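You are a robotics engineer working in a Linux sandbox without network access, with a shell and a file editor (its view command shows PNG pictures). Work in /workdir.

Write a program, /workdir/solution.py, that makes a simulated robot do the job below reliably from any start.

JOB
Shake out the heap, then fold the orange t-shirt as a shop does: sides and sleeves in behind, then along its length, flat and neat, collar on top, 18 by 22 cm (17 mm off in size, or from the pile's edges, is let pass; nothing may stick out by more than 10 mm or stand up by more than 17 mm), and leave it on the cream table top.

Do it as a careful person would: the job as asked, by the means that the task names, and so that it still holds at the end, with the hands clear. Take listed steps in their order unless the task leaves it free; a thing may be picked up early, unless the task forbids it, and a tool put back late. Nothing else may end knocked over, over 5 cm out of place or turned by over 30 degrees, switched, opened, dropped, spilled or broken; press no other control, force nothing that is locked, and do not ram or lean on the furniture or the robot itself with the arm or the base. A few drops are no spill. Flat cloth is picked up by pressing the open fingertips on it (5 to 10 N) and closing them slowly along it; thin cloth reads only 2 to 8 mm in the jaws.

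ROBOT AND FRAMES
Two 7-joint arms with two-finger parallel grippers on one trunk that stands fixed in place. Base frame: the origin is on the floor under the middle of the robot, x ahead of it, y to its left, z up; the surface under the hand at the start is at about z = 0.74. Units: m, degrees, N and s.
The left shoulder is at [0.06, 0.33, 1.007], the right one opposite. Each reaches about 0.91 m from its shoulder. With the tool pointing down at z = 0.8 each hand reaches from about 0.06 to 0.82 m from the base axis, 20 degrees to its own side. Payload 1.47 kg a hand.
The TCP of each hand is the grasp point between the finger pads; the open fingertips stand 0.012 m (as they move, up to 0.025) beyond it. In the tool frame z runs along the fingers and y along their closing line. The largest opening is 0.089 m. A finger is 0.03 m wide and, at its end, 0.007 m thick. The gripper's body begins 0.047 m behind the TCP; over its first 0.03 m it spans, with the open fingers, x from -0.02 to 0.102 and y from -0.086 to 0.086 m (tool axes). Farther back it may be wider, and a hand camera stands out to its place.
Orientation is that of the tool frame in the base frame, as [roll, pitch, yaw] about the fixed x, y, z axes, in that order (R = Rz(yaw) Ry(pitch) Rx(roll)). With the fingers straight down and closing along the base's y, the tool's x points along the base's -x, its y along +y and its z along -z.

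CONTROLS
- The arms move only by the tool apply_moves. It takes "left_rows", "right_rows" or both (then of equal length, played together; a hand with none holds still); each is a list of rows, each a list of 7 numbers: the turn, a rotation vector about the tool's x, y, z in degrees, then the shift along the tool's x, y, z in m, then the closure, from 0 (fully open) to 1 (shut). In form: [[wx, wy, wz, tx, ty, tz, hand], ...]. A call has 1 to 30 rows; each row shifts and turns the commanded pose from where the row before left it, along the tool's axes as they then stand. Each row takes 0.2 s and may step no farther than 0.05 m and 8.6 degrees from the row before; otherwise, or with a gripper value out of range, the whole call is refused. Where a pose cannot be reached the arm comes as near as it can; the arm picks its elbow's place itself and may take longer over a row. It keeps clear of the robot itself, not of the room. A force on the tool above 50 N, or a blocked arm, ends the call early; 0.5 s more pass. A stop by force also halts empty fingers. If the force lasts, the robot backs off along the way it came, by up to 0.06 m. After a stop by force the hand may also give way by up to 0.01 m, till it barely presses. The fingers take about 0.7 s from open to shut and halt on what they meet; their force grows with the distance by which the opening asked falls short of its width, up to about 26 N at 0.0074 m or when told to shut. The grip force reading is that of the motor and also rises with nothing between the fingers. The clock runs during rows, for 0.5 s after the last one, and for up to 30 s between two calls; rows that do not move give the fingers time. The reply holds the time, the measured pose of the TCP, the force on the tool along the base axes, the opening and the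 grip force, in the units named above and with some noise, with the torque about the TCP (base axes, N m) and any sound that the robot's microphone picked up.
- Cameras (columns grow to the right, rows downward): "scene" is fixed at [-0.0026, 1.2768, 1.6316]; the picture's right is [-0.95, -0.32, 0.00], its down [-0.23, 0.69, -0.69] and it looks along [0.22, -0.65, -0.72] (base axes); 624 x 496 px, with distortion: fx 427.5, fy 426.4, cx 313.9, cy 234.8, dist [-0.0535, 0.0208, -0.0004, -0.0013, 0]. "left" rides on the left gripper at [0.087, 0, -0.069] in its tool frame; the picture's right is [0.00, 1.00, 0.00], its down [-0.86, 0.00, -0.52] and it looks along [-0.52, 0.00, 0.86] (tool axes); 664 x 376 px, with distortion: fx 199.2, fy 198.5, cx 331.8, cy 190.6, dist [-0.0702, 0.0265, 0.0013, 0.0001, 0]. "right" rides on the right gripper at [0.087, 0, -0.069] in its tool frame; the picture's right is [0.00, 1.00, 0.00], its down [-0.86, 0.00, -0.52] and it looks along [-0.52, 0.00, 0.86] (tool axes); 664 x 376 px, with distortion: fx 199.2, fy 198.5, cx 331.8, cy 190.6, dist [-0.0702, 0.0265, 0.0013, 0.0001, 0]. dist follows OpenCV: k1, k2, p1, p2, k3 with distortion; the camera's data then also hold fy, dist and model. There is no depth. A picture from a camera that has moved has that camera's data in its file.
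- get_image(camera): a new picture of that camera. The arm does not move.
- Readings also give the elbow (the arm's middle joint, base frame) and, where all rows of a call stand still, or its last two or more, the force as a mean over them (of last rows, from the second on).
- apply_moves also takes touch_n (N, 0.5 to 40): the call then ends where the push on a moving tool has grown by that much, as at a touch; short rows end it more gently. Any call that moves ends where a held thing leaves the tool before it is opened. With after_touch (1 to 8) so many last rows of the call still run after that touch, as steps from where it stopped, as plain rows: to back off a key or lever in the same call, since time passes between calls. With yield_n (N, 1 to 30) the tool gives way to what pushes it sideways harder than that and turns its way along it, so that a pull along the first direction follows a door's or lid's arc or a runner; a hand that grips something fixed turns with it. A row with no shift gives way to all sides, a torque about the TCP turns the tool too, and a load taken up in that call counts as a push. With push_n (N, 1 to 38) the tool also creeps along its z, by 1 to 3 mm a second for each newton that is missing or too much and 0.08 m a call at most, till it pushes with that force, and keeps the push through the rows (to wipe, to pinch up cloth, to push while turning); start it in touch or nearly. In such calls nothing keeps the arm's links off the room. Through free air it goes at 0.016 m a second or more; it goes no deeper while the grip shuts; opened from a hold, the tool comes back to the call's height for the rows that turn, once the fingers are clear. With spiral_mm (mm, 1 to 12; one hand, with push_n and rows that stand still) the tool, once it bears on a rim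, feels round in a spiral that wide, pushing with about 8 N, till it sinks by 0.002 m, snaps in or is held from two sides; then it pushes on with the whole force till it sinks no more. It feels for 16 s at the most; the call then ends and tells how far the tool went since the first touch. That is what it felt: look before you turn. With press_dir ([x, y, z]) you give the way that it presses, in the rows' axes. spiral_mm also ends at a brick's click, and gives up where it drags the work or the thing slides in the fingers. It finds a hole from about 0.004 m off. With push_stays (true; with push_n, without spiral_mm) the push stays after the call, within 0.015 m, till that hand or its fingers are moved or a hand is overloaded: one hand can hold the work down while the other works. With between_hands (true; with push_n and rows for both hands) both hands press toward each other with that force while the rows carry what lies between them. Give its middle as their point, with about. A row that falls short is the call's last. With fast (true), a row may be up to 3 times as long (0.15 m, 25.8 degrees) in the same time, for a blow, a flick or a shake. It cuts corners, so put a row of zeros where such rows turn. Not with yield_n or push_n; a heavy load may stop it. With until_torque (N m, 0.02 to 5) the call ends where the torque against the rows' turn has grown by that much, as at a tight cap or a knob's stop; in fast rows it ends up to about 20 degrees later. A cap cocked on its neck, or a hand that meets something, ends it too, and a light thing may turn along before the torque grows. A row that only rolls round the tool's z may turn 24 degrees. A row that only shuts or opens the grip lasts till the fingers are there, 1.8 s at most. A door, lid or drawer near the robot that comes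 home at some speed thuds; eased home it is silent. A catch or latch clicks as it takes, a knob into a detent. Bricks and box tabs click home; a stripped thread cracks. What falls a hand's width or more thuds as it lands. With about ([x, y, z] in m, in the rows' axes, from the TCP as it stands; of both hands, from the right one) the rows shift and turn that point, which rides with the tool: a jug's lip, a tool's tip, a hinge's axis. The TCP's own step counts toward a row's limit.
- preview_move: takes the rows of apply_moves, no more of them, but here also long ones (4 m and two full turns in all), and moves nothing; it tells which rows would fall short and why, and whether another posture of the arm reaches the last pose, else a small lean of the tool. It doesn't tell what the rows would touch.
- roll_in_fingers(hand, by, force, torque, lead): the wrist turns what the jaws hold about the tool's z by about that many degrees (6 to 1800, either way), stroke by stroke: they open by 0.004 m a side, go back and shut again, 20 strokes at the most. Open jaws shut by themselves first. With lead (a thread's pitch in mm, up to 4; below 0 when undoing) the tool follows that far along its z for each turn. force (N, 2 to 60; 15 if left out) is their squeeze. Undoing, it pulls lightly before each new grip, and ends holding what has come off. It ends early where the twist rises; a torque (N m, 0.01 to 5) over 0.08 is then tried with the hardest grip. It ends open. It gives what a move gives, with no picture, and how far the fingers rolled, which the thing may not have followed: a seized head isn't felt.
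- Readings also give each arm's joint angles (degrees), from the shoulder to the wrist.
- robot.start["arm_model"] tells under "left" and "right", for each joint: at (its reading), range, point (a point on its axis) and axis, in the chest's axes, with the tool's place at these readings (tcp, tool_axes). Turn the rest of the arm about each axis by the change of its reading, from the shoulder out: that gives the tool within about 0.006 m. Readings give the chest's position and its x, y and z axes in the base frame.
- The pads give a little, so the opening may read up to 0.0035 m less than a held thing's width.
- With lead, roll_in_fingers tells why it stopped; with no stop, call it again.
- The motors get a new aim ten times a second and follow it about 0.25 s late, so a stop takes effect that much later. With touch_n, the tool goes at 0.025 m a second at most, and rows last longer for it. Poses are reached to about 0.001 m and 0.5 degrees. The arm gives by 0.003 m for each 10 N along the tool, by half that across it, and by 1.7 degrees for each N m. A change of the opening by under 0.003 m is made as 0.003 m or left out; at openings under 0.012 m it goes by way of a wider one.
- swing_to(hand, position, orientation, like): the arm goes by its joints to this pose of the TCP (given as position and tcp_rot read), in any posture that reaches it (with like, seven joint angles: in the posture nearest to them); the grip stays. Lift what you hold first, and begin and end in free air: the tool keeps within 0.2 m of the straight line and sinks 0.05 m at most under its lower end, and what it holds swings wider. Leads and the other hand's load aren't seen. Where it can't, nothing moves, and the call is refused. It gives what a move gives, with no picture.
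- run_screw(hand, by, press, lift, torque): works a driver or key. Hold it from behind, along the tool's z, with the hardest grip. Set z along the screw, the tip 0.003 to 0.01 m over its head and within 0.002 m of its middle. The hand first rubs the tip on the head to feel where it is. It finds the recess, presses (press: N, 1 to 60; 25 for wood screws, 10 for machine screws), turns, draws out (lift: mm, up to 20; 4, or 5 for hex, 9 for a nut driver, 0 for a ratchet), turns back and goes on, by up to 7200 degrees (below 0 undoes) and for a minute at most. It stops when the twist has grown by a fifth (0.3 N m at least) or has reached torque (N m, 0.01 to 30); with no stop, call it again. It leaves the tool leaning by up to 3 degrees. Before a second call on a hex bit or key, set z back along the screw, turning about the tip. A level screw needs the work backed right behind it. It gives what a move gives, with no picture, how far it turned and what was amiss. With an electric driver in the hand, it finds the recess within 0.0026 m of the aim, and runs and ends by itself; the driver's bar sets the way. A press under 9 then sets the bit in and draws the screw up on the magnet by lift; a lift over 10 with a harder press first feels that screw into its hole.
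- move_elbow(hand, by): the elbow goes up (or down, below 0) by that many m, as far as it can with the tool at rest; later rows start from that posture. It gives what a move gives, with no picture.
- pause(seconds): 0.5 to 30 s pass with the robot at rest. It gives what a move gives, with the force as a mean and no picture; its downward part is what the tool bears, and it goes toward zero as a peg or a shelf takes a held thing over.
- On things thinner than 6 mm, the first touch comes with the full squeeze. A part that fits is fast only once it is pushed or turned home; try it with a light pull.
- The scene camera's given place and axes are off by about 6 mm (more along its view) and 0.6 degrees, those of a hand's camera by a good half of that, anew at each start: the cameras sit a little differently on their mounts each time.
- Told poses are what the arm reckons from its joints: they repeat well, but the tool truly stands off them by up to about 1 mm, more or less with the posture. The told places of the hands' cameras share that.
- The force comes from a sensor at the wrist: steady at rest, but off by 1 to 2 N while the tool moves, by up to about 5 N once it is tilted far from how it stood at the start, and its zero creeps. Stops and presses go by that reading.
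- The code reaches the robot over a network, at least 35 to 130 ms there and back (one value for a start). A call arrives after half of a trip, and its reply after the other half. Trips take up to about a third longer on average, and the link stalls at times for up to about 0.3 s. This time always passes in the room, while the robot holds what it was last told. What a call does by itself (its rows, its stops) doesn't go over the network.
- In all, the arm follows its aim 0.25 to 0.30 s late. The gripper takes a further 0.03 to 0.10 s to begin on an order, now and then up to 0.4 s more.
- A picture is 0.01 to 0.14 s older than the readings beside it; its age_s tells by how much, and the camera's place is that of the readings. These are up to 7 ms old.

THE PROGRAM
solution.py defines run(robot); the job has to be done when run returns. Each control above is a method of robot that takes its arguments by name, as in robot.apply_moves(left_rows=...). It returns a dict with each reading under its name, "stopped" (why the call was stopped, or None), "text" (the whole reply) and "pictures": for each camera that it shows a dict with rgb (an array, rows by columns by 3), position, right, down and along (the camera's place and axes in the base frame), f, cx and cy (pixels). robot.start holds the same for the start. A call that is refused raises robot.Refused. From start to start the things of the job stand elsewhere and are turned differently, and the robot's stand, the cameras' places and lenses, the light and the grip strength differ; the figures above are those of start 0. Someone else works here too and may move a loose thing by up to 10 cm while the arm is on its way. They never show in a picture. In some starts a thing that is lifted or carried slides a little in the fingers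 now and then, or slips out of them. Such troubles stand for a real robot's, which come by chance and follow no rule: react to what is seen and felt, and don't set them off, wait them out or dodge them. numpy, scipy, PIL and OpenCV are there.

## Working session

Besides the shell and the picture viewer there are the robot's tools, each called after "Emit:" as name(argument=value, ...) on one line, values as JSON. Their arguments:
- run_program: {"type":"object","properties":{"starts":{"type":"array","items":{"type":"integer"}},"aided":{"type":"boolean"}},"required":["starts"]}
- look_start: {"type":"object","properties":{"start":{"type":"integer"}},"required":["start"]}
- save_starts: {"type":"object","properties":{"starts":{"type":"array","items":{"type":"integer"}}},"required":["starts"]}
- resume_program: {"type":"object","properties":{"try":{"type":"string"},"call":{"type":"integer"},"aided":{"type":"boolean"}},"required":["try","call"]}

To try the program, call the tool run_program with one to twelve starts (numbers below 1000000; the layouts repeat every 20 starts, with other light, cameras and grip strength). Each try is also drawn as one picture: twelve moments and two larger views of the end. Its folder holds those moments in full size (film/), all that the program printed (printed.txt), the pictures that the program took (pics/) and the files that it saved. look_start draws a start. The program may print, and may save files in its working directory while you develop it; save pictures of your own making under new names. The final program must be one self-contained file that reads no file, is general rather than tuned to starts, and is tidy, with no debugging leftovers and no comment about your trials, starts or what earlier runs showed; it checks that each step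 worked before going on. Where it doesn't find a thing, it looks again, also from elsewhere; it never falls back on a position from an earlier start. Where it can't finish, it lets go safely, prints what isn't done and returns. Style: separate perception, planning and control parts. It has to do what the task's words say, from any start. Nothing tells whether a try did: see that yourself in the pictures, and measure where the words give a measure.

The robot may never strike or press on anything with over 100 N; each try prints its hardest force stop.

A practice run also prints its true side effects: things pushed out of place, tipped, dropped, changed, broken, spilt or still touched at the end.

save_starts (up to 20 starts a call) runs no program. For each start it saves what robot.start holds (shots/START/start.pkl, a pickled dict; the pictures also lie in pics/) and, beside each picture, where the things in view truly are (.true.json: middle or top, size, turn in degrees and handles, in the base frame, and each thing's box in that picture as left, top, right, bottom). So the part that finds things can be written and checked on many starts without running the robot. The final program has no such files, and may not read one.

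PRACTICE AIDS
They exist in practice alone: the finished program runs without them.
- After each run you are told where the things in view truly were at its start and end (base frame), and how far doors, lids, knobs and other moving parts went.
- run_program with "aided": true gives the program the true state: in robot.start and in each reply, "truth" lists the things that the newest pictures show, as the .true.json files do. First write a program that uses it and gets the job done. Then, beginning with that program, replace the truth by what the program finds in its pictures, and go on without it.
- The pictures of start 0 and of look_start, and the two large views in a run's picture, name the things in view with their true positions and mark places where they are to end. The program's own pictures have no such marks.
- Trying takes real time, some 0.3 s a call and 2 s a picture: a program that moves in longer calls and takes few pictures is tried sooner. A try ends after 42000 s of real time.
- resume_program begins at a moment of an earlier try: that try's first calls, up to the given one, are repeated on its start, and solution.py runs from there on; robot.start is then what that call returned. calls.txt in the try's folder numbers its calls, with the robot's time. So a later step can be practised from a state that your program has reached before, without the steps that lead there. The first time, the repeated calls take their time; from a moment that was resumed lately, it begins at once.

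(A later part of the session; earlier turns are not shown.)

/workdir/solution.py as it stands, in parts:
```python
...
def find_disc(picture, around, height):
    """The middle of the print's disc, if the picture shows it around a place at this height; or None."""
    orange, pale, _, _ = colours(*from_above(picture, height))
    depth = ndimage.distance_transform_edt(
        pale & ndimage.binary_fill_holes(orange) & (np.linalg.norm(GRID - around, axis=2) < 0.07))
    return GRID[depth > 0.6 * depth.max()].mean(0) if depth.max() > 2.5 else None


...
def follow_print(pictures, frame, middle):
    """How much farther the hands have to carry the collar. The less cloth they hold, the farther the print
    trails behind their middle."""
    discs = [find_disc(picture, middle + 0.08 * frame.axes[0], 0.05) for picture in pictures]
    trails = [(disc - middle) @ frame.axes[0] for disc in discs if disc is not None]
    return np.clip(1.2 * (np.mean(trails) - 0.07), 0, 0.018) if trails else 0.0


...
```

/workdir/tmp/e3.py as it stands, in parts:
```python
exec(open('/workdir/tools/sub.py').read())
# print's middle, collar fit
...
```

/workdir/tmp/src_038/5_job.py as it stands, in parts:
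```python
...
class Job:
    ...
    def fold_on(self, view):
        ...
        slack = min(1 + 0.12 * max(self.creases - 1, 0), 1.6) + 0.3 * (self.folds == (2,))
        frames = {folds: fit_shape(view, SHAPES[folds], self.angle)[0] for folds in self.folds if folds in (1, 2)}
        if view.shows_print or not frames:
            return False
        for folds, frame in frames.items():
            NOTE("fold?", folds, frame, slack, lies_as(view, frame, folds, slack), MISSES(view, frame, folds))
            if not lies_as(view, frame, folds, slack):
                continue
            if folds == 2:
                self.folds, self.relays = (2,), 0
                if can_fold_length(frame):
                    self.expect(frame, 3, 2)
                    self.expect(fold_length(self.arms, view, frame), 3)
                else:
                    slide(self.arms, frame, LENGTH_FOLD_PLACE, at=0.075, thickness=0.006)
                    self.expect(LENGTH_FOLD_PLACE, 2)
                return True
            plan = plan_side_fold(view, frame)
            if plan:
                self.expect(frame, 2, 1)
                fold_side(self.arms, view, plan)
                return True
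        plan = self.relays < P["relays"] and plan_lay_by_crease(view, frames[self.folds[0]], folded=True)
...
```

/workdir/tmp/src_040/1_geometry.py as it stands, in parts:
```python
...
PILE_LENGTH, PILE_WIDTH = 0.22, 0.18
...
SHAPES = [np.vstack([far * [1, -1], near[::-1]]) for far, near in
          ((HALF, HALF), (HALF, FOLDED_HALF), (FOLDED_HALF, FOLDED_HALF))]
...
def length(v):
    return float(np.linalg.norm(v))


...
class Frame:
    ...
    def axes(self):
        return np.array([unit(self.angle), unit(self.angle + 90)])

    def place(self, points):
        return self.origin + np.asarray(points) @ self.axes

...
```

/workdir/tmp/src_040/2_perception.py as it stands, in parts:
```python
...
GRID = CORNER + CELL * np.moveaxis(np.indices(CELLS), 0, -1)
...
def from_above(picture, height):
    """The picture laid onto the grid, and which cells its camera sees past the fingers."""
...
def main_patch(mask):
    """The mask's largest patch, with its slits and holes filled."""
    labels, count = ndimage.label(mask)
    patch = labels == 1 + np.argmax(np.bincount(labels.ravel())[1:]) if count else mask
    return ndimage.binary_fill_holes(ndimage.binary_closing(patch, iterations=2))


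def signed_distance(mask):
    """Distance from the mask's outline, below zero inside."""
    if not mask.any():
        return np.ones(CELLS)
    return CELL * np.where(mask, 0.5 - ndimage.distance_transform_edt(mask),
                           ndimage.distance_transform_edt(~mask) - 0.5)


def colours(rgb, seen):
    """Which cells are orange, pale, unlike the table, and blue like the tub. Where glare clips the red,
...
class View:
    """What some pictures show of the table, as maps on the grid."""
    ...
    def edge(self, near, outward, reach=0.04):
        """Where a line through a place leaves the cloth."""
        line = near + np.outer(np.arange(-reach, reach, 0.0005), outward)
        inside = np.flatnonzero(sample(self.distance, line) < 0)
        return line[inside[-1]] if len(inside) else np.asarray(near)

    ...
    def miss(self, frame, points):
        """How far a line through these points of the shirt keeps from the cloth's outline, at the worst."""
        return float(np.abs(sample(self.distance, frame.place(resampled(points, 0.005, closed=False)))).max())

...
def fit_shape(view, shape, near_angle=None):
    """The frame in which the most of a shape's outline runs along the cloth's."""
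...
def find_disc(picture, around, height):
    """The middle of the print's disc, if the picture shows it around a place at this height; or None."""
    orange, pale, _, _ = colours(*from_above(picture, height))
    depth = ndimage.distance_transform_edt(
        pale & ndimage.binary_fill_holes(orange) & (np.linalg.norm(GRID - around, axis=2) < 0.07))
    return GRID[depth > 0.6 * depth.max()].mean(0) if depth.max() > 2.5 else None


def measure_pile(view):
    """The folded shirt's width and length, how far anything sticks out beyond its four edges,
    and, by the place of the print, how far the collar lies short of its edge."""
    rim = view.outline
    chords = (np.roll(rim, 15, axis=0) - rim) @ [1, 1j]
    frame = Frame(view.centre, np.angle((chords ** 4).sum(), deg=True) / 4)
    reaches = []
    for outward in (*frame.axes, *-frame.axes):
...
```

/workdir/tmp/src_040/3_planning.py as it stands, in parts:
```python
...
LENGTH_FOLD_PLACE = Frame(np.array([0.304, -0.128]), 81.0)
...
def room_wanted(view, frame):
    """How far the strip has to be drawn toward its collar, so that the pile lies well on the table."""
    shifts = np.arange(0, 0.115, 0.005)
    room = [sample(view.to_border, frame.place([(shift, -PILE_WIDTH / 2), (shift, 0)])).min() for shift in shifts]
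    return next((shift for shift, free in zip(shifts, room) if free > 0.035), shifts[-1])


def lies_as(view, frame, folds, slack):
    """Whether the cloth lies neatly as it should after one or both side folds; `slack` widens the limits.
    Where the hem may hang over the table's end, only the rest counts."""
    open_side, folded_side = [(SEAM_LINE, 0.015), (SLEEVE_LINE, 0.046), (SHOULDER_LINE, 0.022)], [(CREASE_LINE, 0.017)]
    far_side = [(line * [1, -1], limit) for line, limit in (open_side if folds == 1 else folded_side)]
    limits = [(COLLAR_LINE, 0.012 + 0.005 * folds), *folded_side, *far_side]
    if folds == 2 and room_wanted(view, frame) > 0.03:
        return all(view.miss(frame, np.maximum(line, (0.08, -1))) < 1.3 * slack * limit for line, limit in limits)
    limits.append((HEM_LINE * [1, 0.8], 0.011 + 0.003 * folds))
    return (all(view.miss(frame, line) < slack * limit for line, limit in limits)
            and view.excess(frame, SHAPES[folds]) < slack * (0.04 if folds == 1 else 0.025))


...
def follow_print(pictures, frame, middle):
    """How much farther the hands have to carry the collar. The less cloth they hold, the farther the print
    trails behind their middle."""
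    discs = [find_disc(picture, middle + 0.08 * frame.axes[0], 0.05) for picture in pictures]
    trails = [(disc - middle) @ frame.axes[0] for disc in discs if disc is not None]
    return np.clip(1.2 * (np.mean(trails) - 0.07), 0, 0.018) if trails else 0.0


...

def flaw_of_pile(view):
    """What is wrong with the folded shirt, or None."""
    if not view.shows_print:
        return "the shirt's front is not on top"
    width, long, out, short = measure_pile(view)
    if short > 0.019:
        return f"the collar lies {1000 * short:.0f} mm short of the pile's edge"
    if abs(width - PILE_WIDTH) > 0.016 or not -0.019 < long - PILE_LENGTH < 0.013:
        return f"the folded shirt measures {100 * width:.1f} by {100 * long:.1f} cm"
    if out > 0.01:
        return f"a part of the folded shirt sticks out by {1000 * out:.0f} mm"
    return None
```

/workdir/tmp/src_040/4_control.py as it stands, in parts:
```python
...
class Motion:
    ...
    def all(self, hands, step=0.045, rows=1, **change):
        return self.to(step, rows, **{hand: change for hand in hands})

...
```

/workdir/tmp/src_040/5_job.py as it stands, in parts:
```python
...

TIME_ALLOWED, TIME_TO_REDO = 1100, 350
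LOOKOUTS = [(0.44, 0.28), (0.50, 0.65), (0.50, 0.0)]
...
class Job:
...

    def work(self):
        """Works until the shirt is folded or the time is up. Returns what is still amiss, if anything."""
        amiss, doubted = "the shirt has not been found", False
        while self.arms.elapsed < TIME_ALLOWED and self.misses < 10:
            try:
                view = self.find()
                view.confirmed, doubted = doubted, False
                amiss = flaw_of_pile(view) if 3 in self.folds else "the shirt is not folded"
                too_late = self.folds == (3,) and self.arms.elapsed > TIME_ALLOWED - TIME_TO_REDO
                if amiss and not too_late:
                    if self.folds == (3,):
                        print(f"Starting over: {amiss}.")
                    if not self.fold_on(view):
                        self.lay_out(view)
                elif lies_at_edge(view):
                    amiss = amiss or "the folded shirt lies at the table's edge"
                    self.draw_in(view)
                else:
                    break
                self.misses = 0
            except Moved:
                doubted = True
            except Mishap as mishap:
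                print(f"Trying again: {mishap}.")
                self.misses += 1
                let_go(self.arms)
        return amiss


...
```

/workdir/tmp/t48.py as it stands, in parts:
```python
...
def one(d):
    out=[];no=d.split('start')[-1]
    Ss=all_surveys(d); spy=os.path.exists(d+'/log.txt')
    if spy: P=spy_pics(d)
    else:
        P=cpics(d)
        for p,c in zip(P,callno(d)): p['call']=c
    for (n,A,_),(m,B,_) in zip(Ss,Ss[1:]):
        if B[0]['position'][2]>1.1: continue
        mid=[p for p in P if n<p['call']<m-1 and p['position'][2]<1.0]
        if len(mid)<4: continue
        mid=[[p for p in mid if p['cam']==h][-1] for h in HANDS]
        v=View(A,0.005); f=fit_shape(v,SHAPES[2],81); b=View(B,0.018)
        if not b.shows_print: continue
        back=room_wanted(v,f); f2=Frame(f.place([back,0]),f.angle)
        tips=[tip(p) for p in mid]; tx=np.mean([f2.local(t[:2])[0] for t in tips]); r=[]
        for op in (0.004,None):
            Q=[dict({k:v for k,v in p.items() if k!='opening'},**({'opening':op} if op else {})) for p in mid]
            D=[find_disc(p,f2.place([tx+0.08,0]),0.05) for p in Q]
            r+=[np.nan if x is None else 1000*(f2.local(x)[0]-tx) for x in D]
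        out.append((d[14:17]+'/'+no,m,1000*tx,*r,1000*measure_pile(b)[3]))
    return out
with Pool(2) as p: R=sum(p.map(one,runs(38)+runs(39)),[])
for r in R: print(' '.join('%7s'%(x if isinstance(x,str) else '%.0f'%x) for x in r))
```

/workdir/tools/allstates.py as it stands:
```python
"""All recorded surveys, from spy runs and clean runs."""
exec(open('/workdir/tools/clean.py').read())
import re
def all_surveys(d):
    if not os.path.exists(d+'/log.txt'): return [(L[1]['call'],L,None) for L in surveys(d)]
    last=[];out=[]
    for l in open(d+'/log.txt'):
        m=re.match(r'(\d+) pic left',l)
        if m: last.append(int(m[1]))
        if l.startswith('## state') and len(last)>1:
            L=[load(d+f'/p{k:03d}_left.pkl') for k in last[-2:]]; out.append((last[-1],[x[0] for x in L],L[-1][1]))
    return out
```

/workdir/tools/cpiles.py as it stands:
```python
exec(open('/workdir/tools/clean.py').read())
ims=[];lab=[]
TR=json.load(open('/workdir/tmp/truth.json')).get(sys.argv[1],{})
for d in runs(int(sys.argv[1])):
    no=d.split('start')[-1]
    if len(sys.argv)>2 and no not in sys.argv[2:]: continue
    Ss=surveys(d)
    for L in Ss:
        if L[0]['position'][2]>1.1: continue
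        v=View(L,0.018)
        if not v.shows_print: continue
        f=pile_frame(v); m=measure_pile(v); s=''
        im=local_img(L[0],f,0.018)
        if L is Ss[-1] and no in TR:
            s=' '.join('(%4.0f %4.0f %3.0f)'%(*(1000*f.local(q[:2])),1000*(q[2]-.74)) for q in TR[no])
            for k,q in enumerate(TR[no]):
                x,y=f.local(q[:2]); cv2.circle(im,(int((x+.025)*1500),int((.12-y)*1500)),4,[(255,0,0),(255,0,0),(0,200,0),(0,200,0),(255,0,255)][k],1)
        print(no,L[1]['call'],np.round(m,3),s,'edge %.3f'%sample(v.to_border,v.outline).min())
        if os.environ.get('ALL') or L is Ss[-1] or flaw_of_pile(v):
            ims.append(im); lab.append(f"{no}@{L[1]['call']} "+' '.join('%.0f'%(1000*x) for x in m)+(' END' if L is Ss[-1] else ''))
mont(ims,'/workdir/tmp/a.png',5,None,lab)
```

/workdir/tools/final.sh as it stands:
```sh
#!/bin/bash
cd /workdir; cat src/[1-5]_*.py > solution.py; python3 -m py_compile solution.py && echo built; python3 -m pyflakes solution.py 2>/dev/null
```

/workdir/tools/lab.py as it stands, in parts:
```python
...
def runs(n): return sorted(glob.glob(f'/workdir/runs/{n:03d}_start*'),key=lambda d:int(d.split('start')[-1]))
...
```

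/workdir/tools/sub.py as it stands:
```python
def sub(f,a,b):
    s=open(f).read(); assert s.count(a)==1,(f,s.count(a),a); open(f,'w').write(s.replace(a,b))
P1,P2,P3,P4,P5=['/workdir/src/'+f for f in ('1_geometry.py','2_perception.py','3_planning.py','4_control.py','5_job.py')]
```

View /workdir/tmp/a.png

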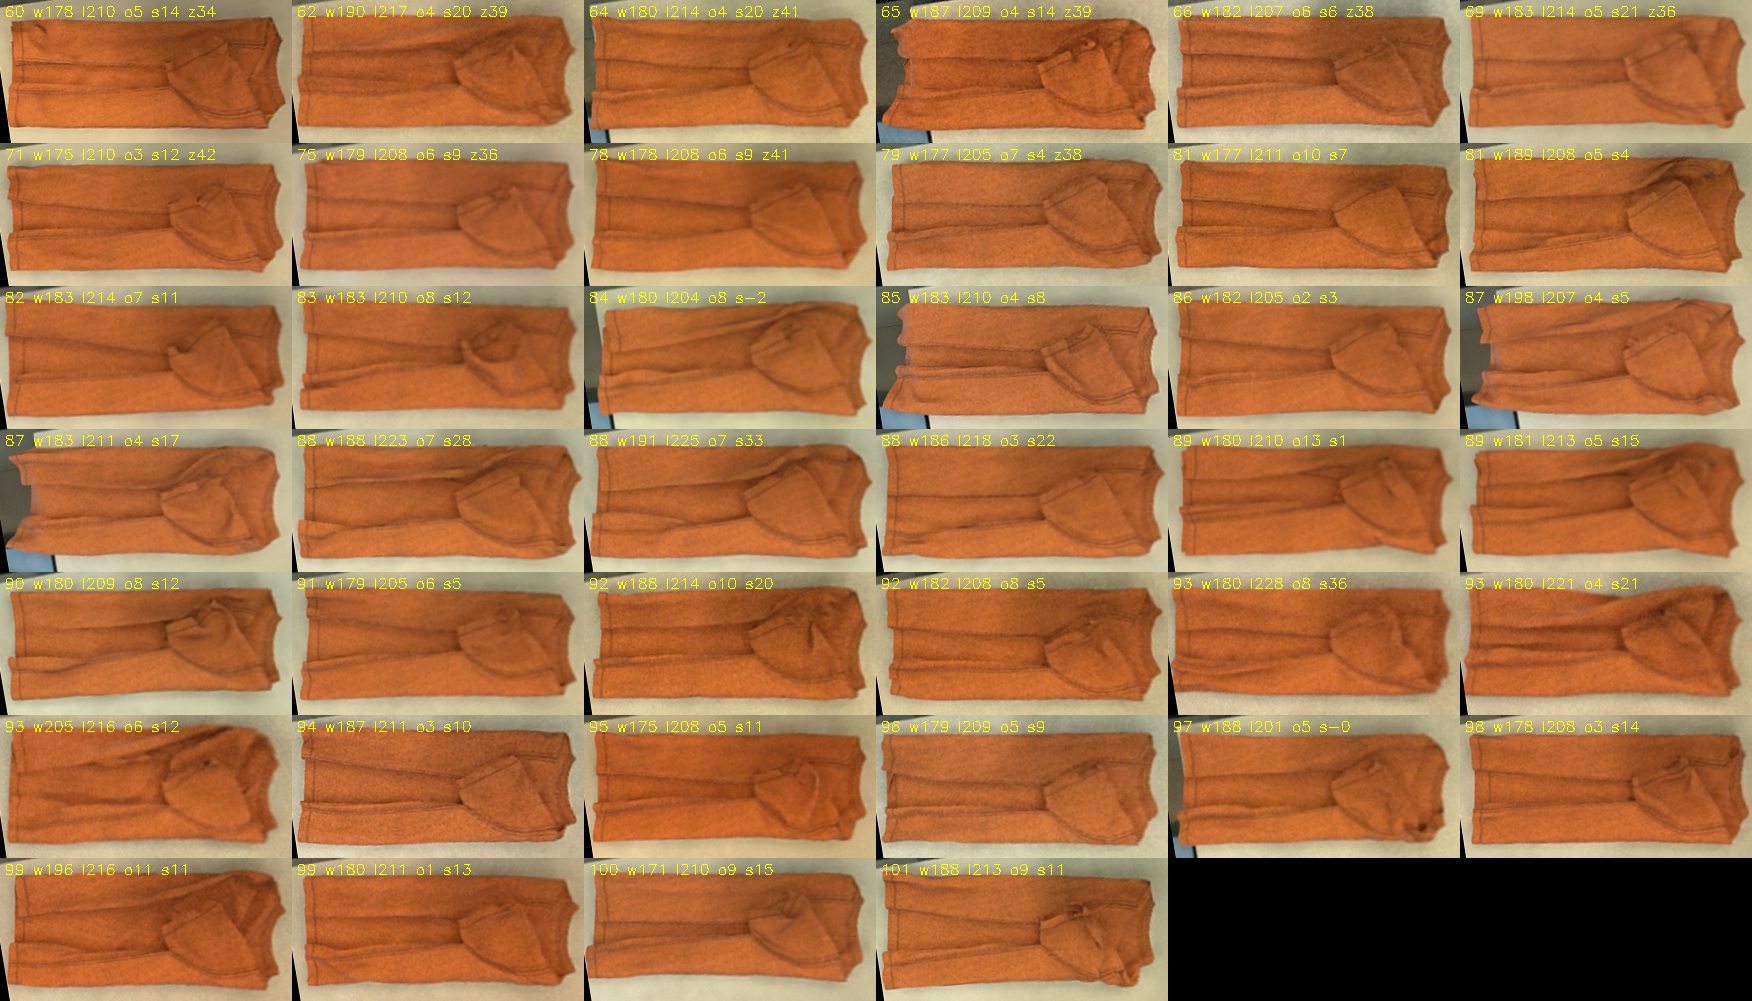

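View /workdir/tmp/b.png

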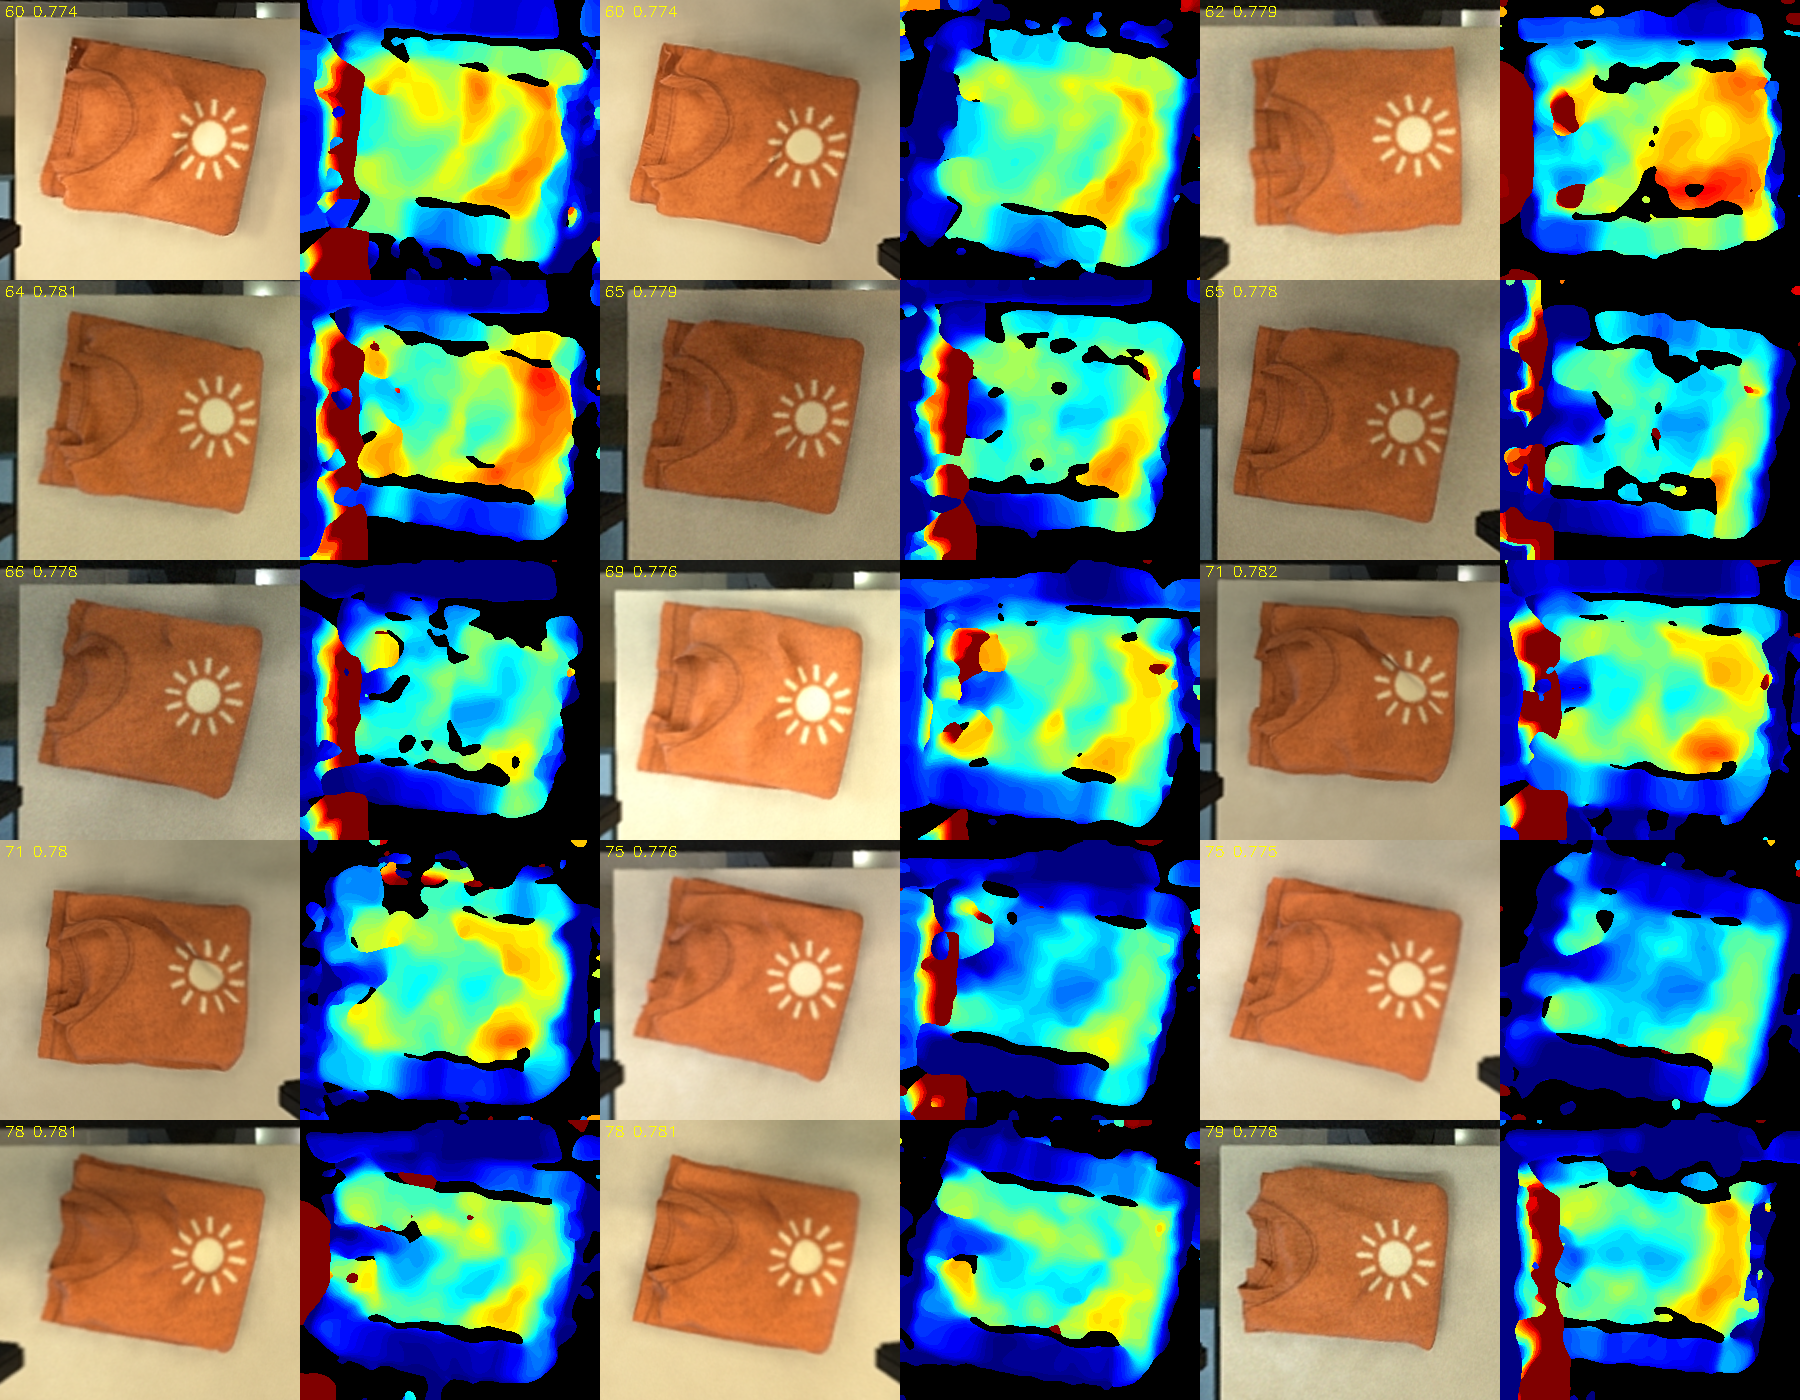

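```bash
cd /workdir; cat > tmp/e5.py <<'E'
exec(open('/workdir/tools/sub.py').read())
sub(P2,'''    orange, pale, _, _ = colours(*from_above(picture, height))
    depth = ndimage.distance_transform_edt(
        pale & ndimage.binary_fill_holes(orange) & (np.linalg.norm(GRID - around, axis=2) < 0.07))
    return GRID[depth > 0.6 * depth.max()].mean(0) if depth.max() > 2.5 else None
''','''    orange, pale, _, _ = colours(*from_above(picture, height))
    cloth = signed_distance(signed_distance(main_patch(orange)) < 0.03) < -0.034
    depth = ndimage.distance_transform_edt(pale & cloth & (np.linalg.norm(GRID - around, axis=2) < 0.07))
    return GRID[depth > 0.6 * depth.max()].mean(0) if depth.max() > 2.5 else None


def measure_strip(view, frame):
    """The strip's width at its narrowest, and over all."""
    places = frame.place([(level, 0) for level in np.arange(0.05, 0.4, 0.02)])
    near, far = (np.array([(view.edge(place, way, 0.13) - place) @ way for place in places])
                 for way in (frame.axes[1], -frame.axes[1]))
    return (near + far).min(), near.max() + far.max()
''')
sub(P3,'''    if folds == 2 and room_wanted(view, frame) > 0.03:
        return all(view.miss(frame, np.maximum(line, (0.08, -1))) < 1.3 * slack * limit for line, limit in limits)
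''','''    if folds == 2:
        least, most = measure_strip(view, frame)
        if least < PILE_WIDTH - 0.018 * slack or most > PILE_WIDTH + 0.009 * slack:
            return False
        if room_wanted(view, frame) > 0.03:
            return all(view.miss(frame, np.maximum(line, (0.08, -1))) < 1.3 * slack * limit for line, limit in limits)
''')
sub(P3,'middle + 0.08 * frame.axes[0]','middle + 0.085 * frame.axes[0]')
sub(P3,'0.07), 0, 0.018)','0.07), 0, 0.024)')
sub(P3,'''def flaw_of_pile(view):
    """What is wrong with the folded shirt, or None."""''','''def flaw_of_pile(view, slack):
    """What is wrong with the folded shirt, or None; `slack` scales the limits."""''')
sub(P3,'if short > 0.019:','if short > 0.019 * slack:')
sub(P3,'if abs(width - PILE_WIDTH) > 0.016 or not -0.019 < long - PILE_LENGTH < 0.013:','if abs(width - PILE_WIDTH) > 0.016 * slack or not -0.019 < (long - PILE_LENGTH) / slack < 0.013:')
sub(P3,'if out > 0.01:','if out > 0.01 * slack:')
sub(P5,'TIME_ALLOWED, TIME_TO_REDO = 1100, 350','TIME_ALLOWED, TIME_TO_REDO = 1500, 350')
sub(P5,'''    def work(self):''','''    def judge(self, view):
        """What is still amiss, or None. While there is ample time, the pile has to keep well within its limits."""
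        if 3 not in self.folds:
            return "the shirt is not folded"
        return flaw_of_pile(view, 0.9 if self.arms.elapsed < 0.4 * TIME_ALLOWED else 1.0)

    def work(self):''')
sub(P5,'''amiss = flaw_of_pile(view) if 3 in self.folds else "the shirt is not folded"''','amiss = self.judge(view)')
E
python3 tmp/e5.py; sed -i 's/flaw_of_pile(v)/flaw_of_pile(v,1)/' tools/cpiles.py
sed -i 's/runs(38)+runs(39)/runs(39)+runs(40)/; s/tx+0.08,0/tx+0.085,0/' tmp/t48.py; python3 tmp/t48.py
cat > tmp/t50.py <<'E'
exec(open('/workdir/tools/allstates.py').read())
from multiprocessing import Pool
old={}
for f in sorted(glob.glob('/workdir/tmp/src_040/[123]_*.py')): exec(open(f).read(),old)
def one(d):
    out=[];no=d.split('start')[-1]; Ss=all_surveys(d)
    for n,A,_ in Ss:
        v=View(A,0.005)
        if A[0]['position'][2]<1.1:
            v=View(A,0.018)
            if v.shows_print: out.append(f"{d[14:17]}/{no}@{n}      PILE {np.round(1000*np.array(measure_pile(v)))} {flaw_of_pile(v,0.9)}")
            continue
        if v.shows_print or not 0.06<v.area<0.085: continue
        f=fit_shape(v,SHAPES[2],79); slid=length(f.origin-LENGTH_FOLD_PLACE.origin)<0.08; s=1.05+0.25*slid
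        out.append(f"{d[14:17]}/{no}@{n} {'slid' if slid else 'hub '} {np.round(1000*np.array(measure_strip(v,f)))} old {old['lies_as'](v,f,2,s)} new {lies_as(v,f,2,s)}")
    return out
with Pool(2) as p: R=sum(p.map(one,runs(38)+runs(39)[1:]+runs(40)),[])
print('\n'.join(R))
E
time python3 tmp/t50.py
```

```text
 039/81     143     103      68      63      68      63       7
 039/81     335     103      75      70      75      70       4
 039/82     151     107      70      68      70      67      11
 039/83     178     104      73      64      73      64      12
 039/84     252     100      78      73      78      73      -2
 039/85     159     103      78      77      78      77       8
 039/86     141     103      70      78      70      78       3
 039/87     215      98      75      70      75      70       5
 039/87     528     103      76      76      76      76      17
 039/88     122     103      86      82      86      82      28
 039/88     278     101      87      81      87      81      33
 039/88     475     105      76      73      76      73      22
 039/89     294     102      61      61      61      61       1
 039/89     424      99      78      78      78      78      15
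 039/90     140     105      65      67      65      64      12
 039/91     115     106      68      59      68      59       5
 040/92     120      98      75      76      75      76      20
 040/92     269     107      54      59      53      56       5
 040/93     142     103     103      89     103      89      36
 040/93     294     100     nan      86     nan      86      21
 040/93     553     101      75      63      75      63      12
 040/94     122     104      72      68      72      68      10
 040/95     144     106      73      74      73      74      11
 040/96     125     103      60      67      60      63       9
 040/97     120     103      66      67      66      67      -0
 040/98     132     103      69      66      69      65      14
 040/99     119      98      69      58      69      58      11
 040/99     282     105      72      62      72      62      13
040/100     118     103      76      78      76      79      15
040/101     153     104      62      67      62      63      11
038/60@119 hub  [169. 178.] old True new True
038/60@128 slid [171. 179.] old True new True
038/60@154      PILE [178. 210.   5.  14.] None
038/60@172      PILE [178. 212.   3.  19.] the collar lies 19 mm short of the pile's edge
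038/61@164 hub  [137. 160.] old False new False
038/62@92 hub  [175. 182.] old True new True
038/62@103 slid [176. 182.] old True new True
038/62@129      PILE [190. 217.   4.  20.] the collar lies 20 mm short of the pile's edge
038/64@115 hub  [167. 174.] old True new True
038/64@124 slid [166. 175.] old True new True
038/64@150      PILE [180. 214.   4.  20.] the collar lies 20 mm short of the pile's edge
038/65@95 hub  [172. 181.] old True new True
038/65@106 slid [172. 181.] old True new True
038/65@132      PILE [187. 209.   4.  14.] None
038/65@146      PILE [185. 213.   3.  19.] the collar lies 19 mm short of the pile's edge
038/66@91 hub  [170. 179.] old True new True
038/66@102 slid [170. 178.] old True new True
038/66@128      PILE [182. 207.   6.   6.] None
038/69@92 hub  [169. 179.] old True new True
038/69@103 slid [168. 178.] old True new True
038/69@129      PILE [183. 214.   5.  21.] the collar lies 21 mm short of the pile's edge
038/69@228 hub  [ 87. 221.] old False new False
038/71@116 hub  [165. 173.] old True new True
038/71@125 slid [164. 172.] old True new True
038/71@151      PILE [175. 210.   3.  12.] None
038/71@167      PILE [177. 212.   3.  16.] None
038/75@71 hub  [103. 222.] old False new False
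038/75@120 hub  [172. 181.] old True new True
038/75@129 slid [170. 181.] old True new True
038/75@155      PILE [179. 208.   6.   9.] None
038/75@171      PILE [179. 210.   4.  14.] None
038/78@109 hub  [169. 181.] old True new True
038/78@120 slid [168. 181.] old True new True
038/78@146      PILE [178. 208.   6.   9.] None
038/78@162      PILE [179. 208.   3.  12.] None
038/79@92 hub  [167. 176.] old True new True
038/79@103 slid [167. 176.] old True new True
038/79@129      PILE [177. 205.   7.   4.] None
039/81@113 hub  [166. 176.] old True new True
039/81@124 slid [165. 172.] old True new True
039/81@143      PILE [177. 211.  10.   7.] a part of the folded shirt sticks out by 10 mm
039/81@174 hub  [ 99. 224.] old False new False
039/81@305 hub  [176. 186.] old True new True
039/81@316 slid [176. 186.] old True new True
039/81@335      PILE [189. 208.   5.   4.] None
039/81@349      PILE [189. 208.   3.   6.] None
039/82@91 hub  [154. 178.] old False new False
039/82@123 hub  [161. 184.] old True new False
039/82@132 slid [162. 186.] old True new True
039/82@151      PILE [183. 214.   7.  11.] None
039/82@165      PILE [183. 213.   6.  11.] None
039/83@118 hub  [136. 174.] old False new False
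039/83@148 hub  [165. 178.] old True new True
039/83@159 slid [164. 178.] old True new True
039/83@178      PILE [183. 210.   8.  12.] None
039/83@192      PILE [183. 210.   6.  13.] None
039/84@86 hub  [156. 183.] old False new False
039/84@224 hub  [162. 184.] old False new False
039/84@233 slid [164. 181.] old True new True
039/84@252      PILE [180. 204.   8.  -2.] None
039/84@262      PILE [181. 205.   8.  -1.] None
039/85@97 hub  [159. 171.] old True new False
039/85@131 hub  [171. 181.] old True new True
039/85@140 slid [170. 179.] old True new True
039/85@159      PILE [183. 210.   4.   8.] None
039/85@169      PILE [184. 210.   4.   8.] None
039/86@113 hub  [168. 185.] old True new True
039/86@122 slid [168. 186.] old True new True
039/86@141      PILE [182. 205.   2.   3.] None
039/86@155      PILE [184. 205.   3.   4.] None
039/87@185 hub  [173. 186.] old True new True
039/87@196 slid [170. 184.] old True new True
039/87@215      PILE [198. 207.   4.   5.] the folded shirt measures 19.8 by 20.7 cm
039/87@243 hub  [121. 222.] old False new False
039/87@500 hub  [168. 176.] old True new True
039/87@509 slid [166. 175.] old True new True
039/87@528      PILE [183. 211.   4.  17.] None
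039/87@538      PILE [182. 212.   4.  17.] None
039/88@92 hub  [172. 183.] old True new True
039/88@103 slid [173. 182.] old True new True
039/88@122      PILE [188. 223.   7.  28.] the collar lies 28 mm short of the pile's edge
039/88@250 hub  [173. 186.] old True new True
039/88@259 slid [173. 182.] old True new True
039/88@278      PILE [191. 225.   7.  33.] the collar lies 33 mm short of the pile's edge
039/88@445 hub  [174. 180.] old True new True
039/88@456 slid [174. 183.] old True new True
039/88@475      PILE [186. 218.   3.  22.] the collar lies 22 mm short of the pile's edge
039/88@489      PILE [187. 219.   3.  23.] the collar lies 23 mm short of the pile's edge
039/89@182 hub  [ 82. 221.] old False new False
039/89@186 hub  [ 82. 220.] old False new False
039/89@264 hub  [162. 177.] old True new True
039/89@275 slid [164. 179.] old True new True
039/89@294      PILE [180. 210.  13.   1.] a part of the folded shirt sticks out by 13 mm
039/89@329 hub  [110. 222.] old False new False
039/89@396 hub  [163. 184.] old True new True
039/89@405 slid [161. 182.] old True new True
039/89@424      PILE [181. 213.   5.  15.] None
039/89@438      PILE [182. 214.   5.  17.] None
039/90@112 hub  [159. 178.] old True new False
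039/90@121 slid [159. 177.] old True new True
039/90@140      PILE [180. 209.   8.  12.] None
039/90@152      PILE [182. 207.   5.  10.] None
039/91@87 hub  [165. 175.] old True new True
039/91@96 slid [164. 179.] old True new True
039/91@115      PILE [179. 205.   6.   5.] None
039/91@129      PILE [180. 207.   6.   6.] None
040/92@92 hub  [165. 183.] old True new True
040/92@101 slid [166. 183.] old True new True
040/92@120      PILE [188. 214.  10.  20.] the collar lies 20 mm short of the pile's edge
040/92@239 hub  [175. 181.] old True new True
040/92@250 slid [175. 181.] old True new True
040/92@269      PILE [182. 208.   8.   5.] None
040/92@281      PILE [182. 208.   8.   6.] None
040/93@114 hub  [164. 174.] old True new True
040/93@123 slid [164. 174.] old True new True
040/93@142      PILE [180. 228.   8.  36.] the collar lies 36 mm short of the pile's edge
040/93@264 hub  [153. 181.] old True new False
040/93@275 slid [153. 180.] old True new False
040/93@294      PILE [180. 221.   4.  21.] the collar lies 21 mm short of the pile's edge
040/93@397 hub  [ 98. 220.] old False new False
040/93@403 hub  [101. 222.] old False new False
040/93@523 hub  [178. 192.] old True new False
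040/93@534 slid [178. 192.] old True new True
040/93@553      PILE [205. 216.   6.  12.] the folded shirt measures 20.5 by 21.6 cm
040/93@565      PILE [205. 219.   6.  15.] the folded shirt measures 20.5 by 21.9 cm
040/94@92 hub  [176. 190.] old True new False
040/94@103 slid [176. 189.] old True new True
040/94@122      PILE [187. 211.   3.  10.] None
040/94@136      PILE [186. 212.   4.  11.] None
040/95@116 hub  [163. 173.] old True new True
040/95@125 slid [164. 173.] old True new True
040/95@144      PILE [175. 208.   5.  11.] None
040/95@158      PILE [175. 209.   5.  12.] None
040/96@95 hub  [167. 181.] old True new True
040/96@106 slid [168. 180.] old True new True
040/96@125      PILE [179. 209.   5.   9.] None
040/96@139      PILE [180. 209.   5.  10.] None
040/97@88 hub  [165. 176.] old True new True
040/97@101 slid [166. 176.] old True new True
040/97@120      PILE [188. 201.   5.  -0.] the folded shirt measures 18.8 by 20.1 cm
040/97@130      PILE [192. 202.   6.   1.] the folded shirt measures 19.2 by 20.2 cm
040/98@102 hub  [171. 178.] old True new True
040/98@113 slid [171. 177.] old True new True
040/98@132      PILE [178. 208.   3.  14.] None
040/98@146      PILE [179. 210.   4.  15.] None
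040/99@91 hub  [179. 196.] old True new False
040/99@100 slid [178. 193.] old True new False
040/99@119      PILE [196. 216.  11.  11.] the folded shirt measures 19.6 by 21.6 cm
040/99@254 hub  [170. 180.] old True new True
040/99@263 slid [170. 179.] old True new True
040/99@282      PILE [180. 211.   1.  13.] None
040/100@88 hub  [159. 176.] old True new False
040/100@99 slid [160. 174.] old True new True
040/100@118      PILE [171. 210.   9.  15.] a part of the folded shirt sticks out by 9 mm
040/100@130      PILE [172. 210.   8.  15.] None
040/101@125 hub  [165. 180.] old True new True
040/101@134 slid [166. 181.] old True new True
040/101@153      PILE [188. 213.   9.  11.] None
040/101@167      PILE [189. 213.  10.  11.] a part of the folded shirt sticks out by 10 mm
real	2m26.780s
user	4m18.393s
sys	0m5.066s
```

```bash
cd /workdir; cat > tmp/e6.py <<'E'
exec(open('/workdir/tools/sub.py').read())
sub(P3,'1.2 * (np.mean(trails) - 0.07)','1.6 * (np.mean(trails) - 0.073)')
sub(P2,'''    """The middle of the print's disc, if the picture shows it around a place at this height; or None."""''','''    """The middle of the print's disc, if the picture shows it around a place at this height; or None.
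    The cloth's outline is first closed over the gap that the print may leave in it."""''')
E
python3 tmp/e6.py; tools/final.sh; awk 'length>120{print FILENAME": "FNR}' solution.py; timeout 300 python3 tools/dry2.py | tail -5; diff tmp/solution_040.py solution.py
```

```text
built
The shirt is folded and lies on the table.
372c372,373
<     """The middle of the print's disc, if the picture shows it around a place at this height; or None."""
---
>     """The middle of the print's disc, if the picture shows it around a place at this height; or None.
>     The cloth's outline is first closed over the gap that the print may leave in it."""
374,375c375,376
<     depth = ndimage.distance_transform_edt(
<         pale & ndimage.binary_fill_holes(orange) & (np.linalg.norm(GRID - around, axis=2) < 0.07))
---
>     cloth = signed_distance(signed_distance(main_patch(orange)) < 0.03) < -0.034
>     depth = ndimage.distance_transform_edt(pale & cloth & (np.linalg.norm(GRID - around, axis=2) < 0.07))
378a380,387
> def measure_strip(view, frame):
>     """The strip's width at its narrowest, and over all."""
>     places = frame.place([(level, 0) for level in np.arange(0.05, 0.4, 0.02)])
>     near, far = (np.array([(view.edge(place, way, 0.13) - place) @ way for place in places])
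>                  for way in (frame.axes[1], -frame.axes[1]))
>     return (near + far).min(), near.max() + far.max()
> 
> 
659,660c668,673
<     if folds == 2 and room_wanted(view, frame) > 0.03:
<         return all(view.miss(frame, np.maximum(line, (0.08, -1))) < 1.3 * slack * limit for line, limit in limits)
---
>     if folds == 2:
>         least, most = measure_strip(view, frame)
>         if least < PILE_WIDTH - 0.018 * slack or most > PILE_WIDTH + 0.009 * slack:
>             return False
>         if room_wanted(view, frame) > 0.03:
>             return all(view.miss(frame, np.maximum(line, (0.08, -1))) < 1.3 * slack * limit for line, limit in limits)
721c734
<     discs = [find_disc(picture, middle + 0.08 * frame.axes[0], 0.05) for picture in pictures]
---
>     discs = [find_disc(picture, middle + 0.085 * frame.axes[0], 0.05) for picture in pictures]
723c736
<     return np.clip(1.2 * (np.mean(trails) - 0.07), 0, 0.018) if trails else 0.0
---
>     return np.clip(1.6 * (np.mean(trails) - 0.073), 0, 0.024) if trails else 0.0
730,731c743,744
< def flaw_of_pile(view):
<     """What is wrong with the folded shirt, or None."""
---
> def flaw_of_pile(view, slack):
>     """What is wrong with the folded shirt, or None; `slack` scales the limits."""
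735c748
<     if short > 0.019:
---
>     if short > 0.019 * slack:
737c750
<     if abs(width - PILE_WIDTH) > 0.016 or not -0.019 < long - PILE_LENGTH < 0.013:
---
>     if abs(width - PILE_WIDTH) > 0.016 * slack or not -0.019 < (long - PILE_LENGTH) / slack < 0.013:
739c752
<     if out > 0.01:
---
>     if out > 0.01 * slack:
1157c1170
< TIME_ALLOWED, TIME_TO_REDO = 1100, 350
---
> TIME_ALLOWED, TIME_TO_REDO = 1500, 350
1262a1276,1281
>     def judge(self, view):
>         """What is still amiss, or None. While there is ample time, the pile has to keep well within its limits."""
>         if 3 not in self.folds:
>             return "the shirt is not folded"
>         return flaw_of_pile(view, 0.9 if self.arms.elapsed < 0.4 * TIME_ALLOWED else 1.0)
> 
1270c1289
<                 amiss = flaw_of_pile(view) if 3 in self.folds else "the shirt is not folded"
---
>                 amiss = self.judge(view)
```

```bash
cd /workdir; cp solution.py tmp/solution_041.py; cp -r src tmp/src_041
```

```text
(no output)
```

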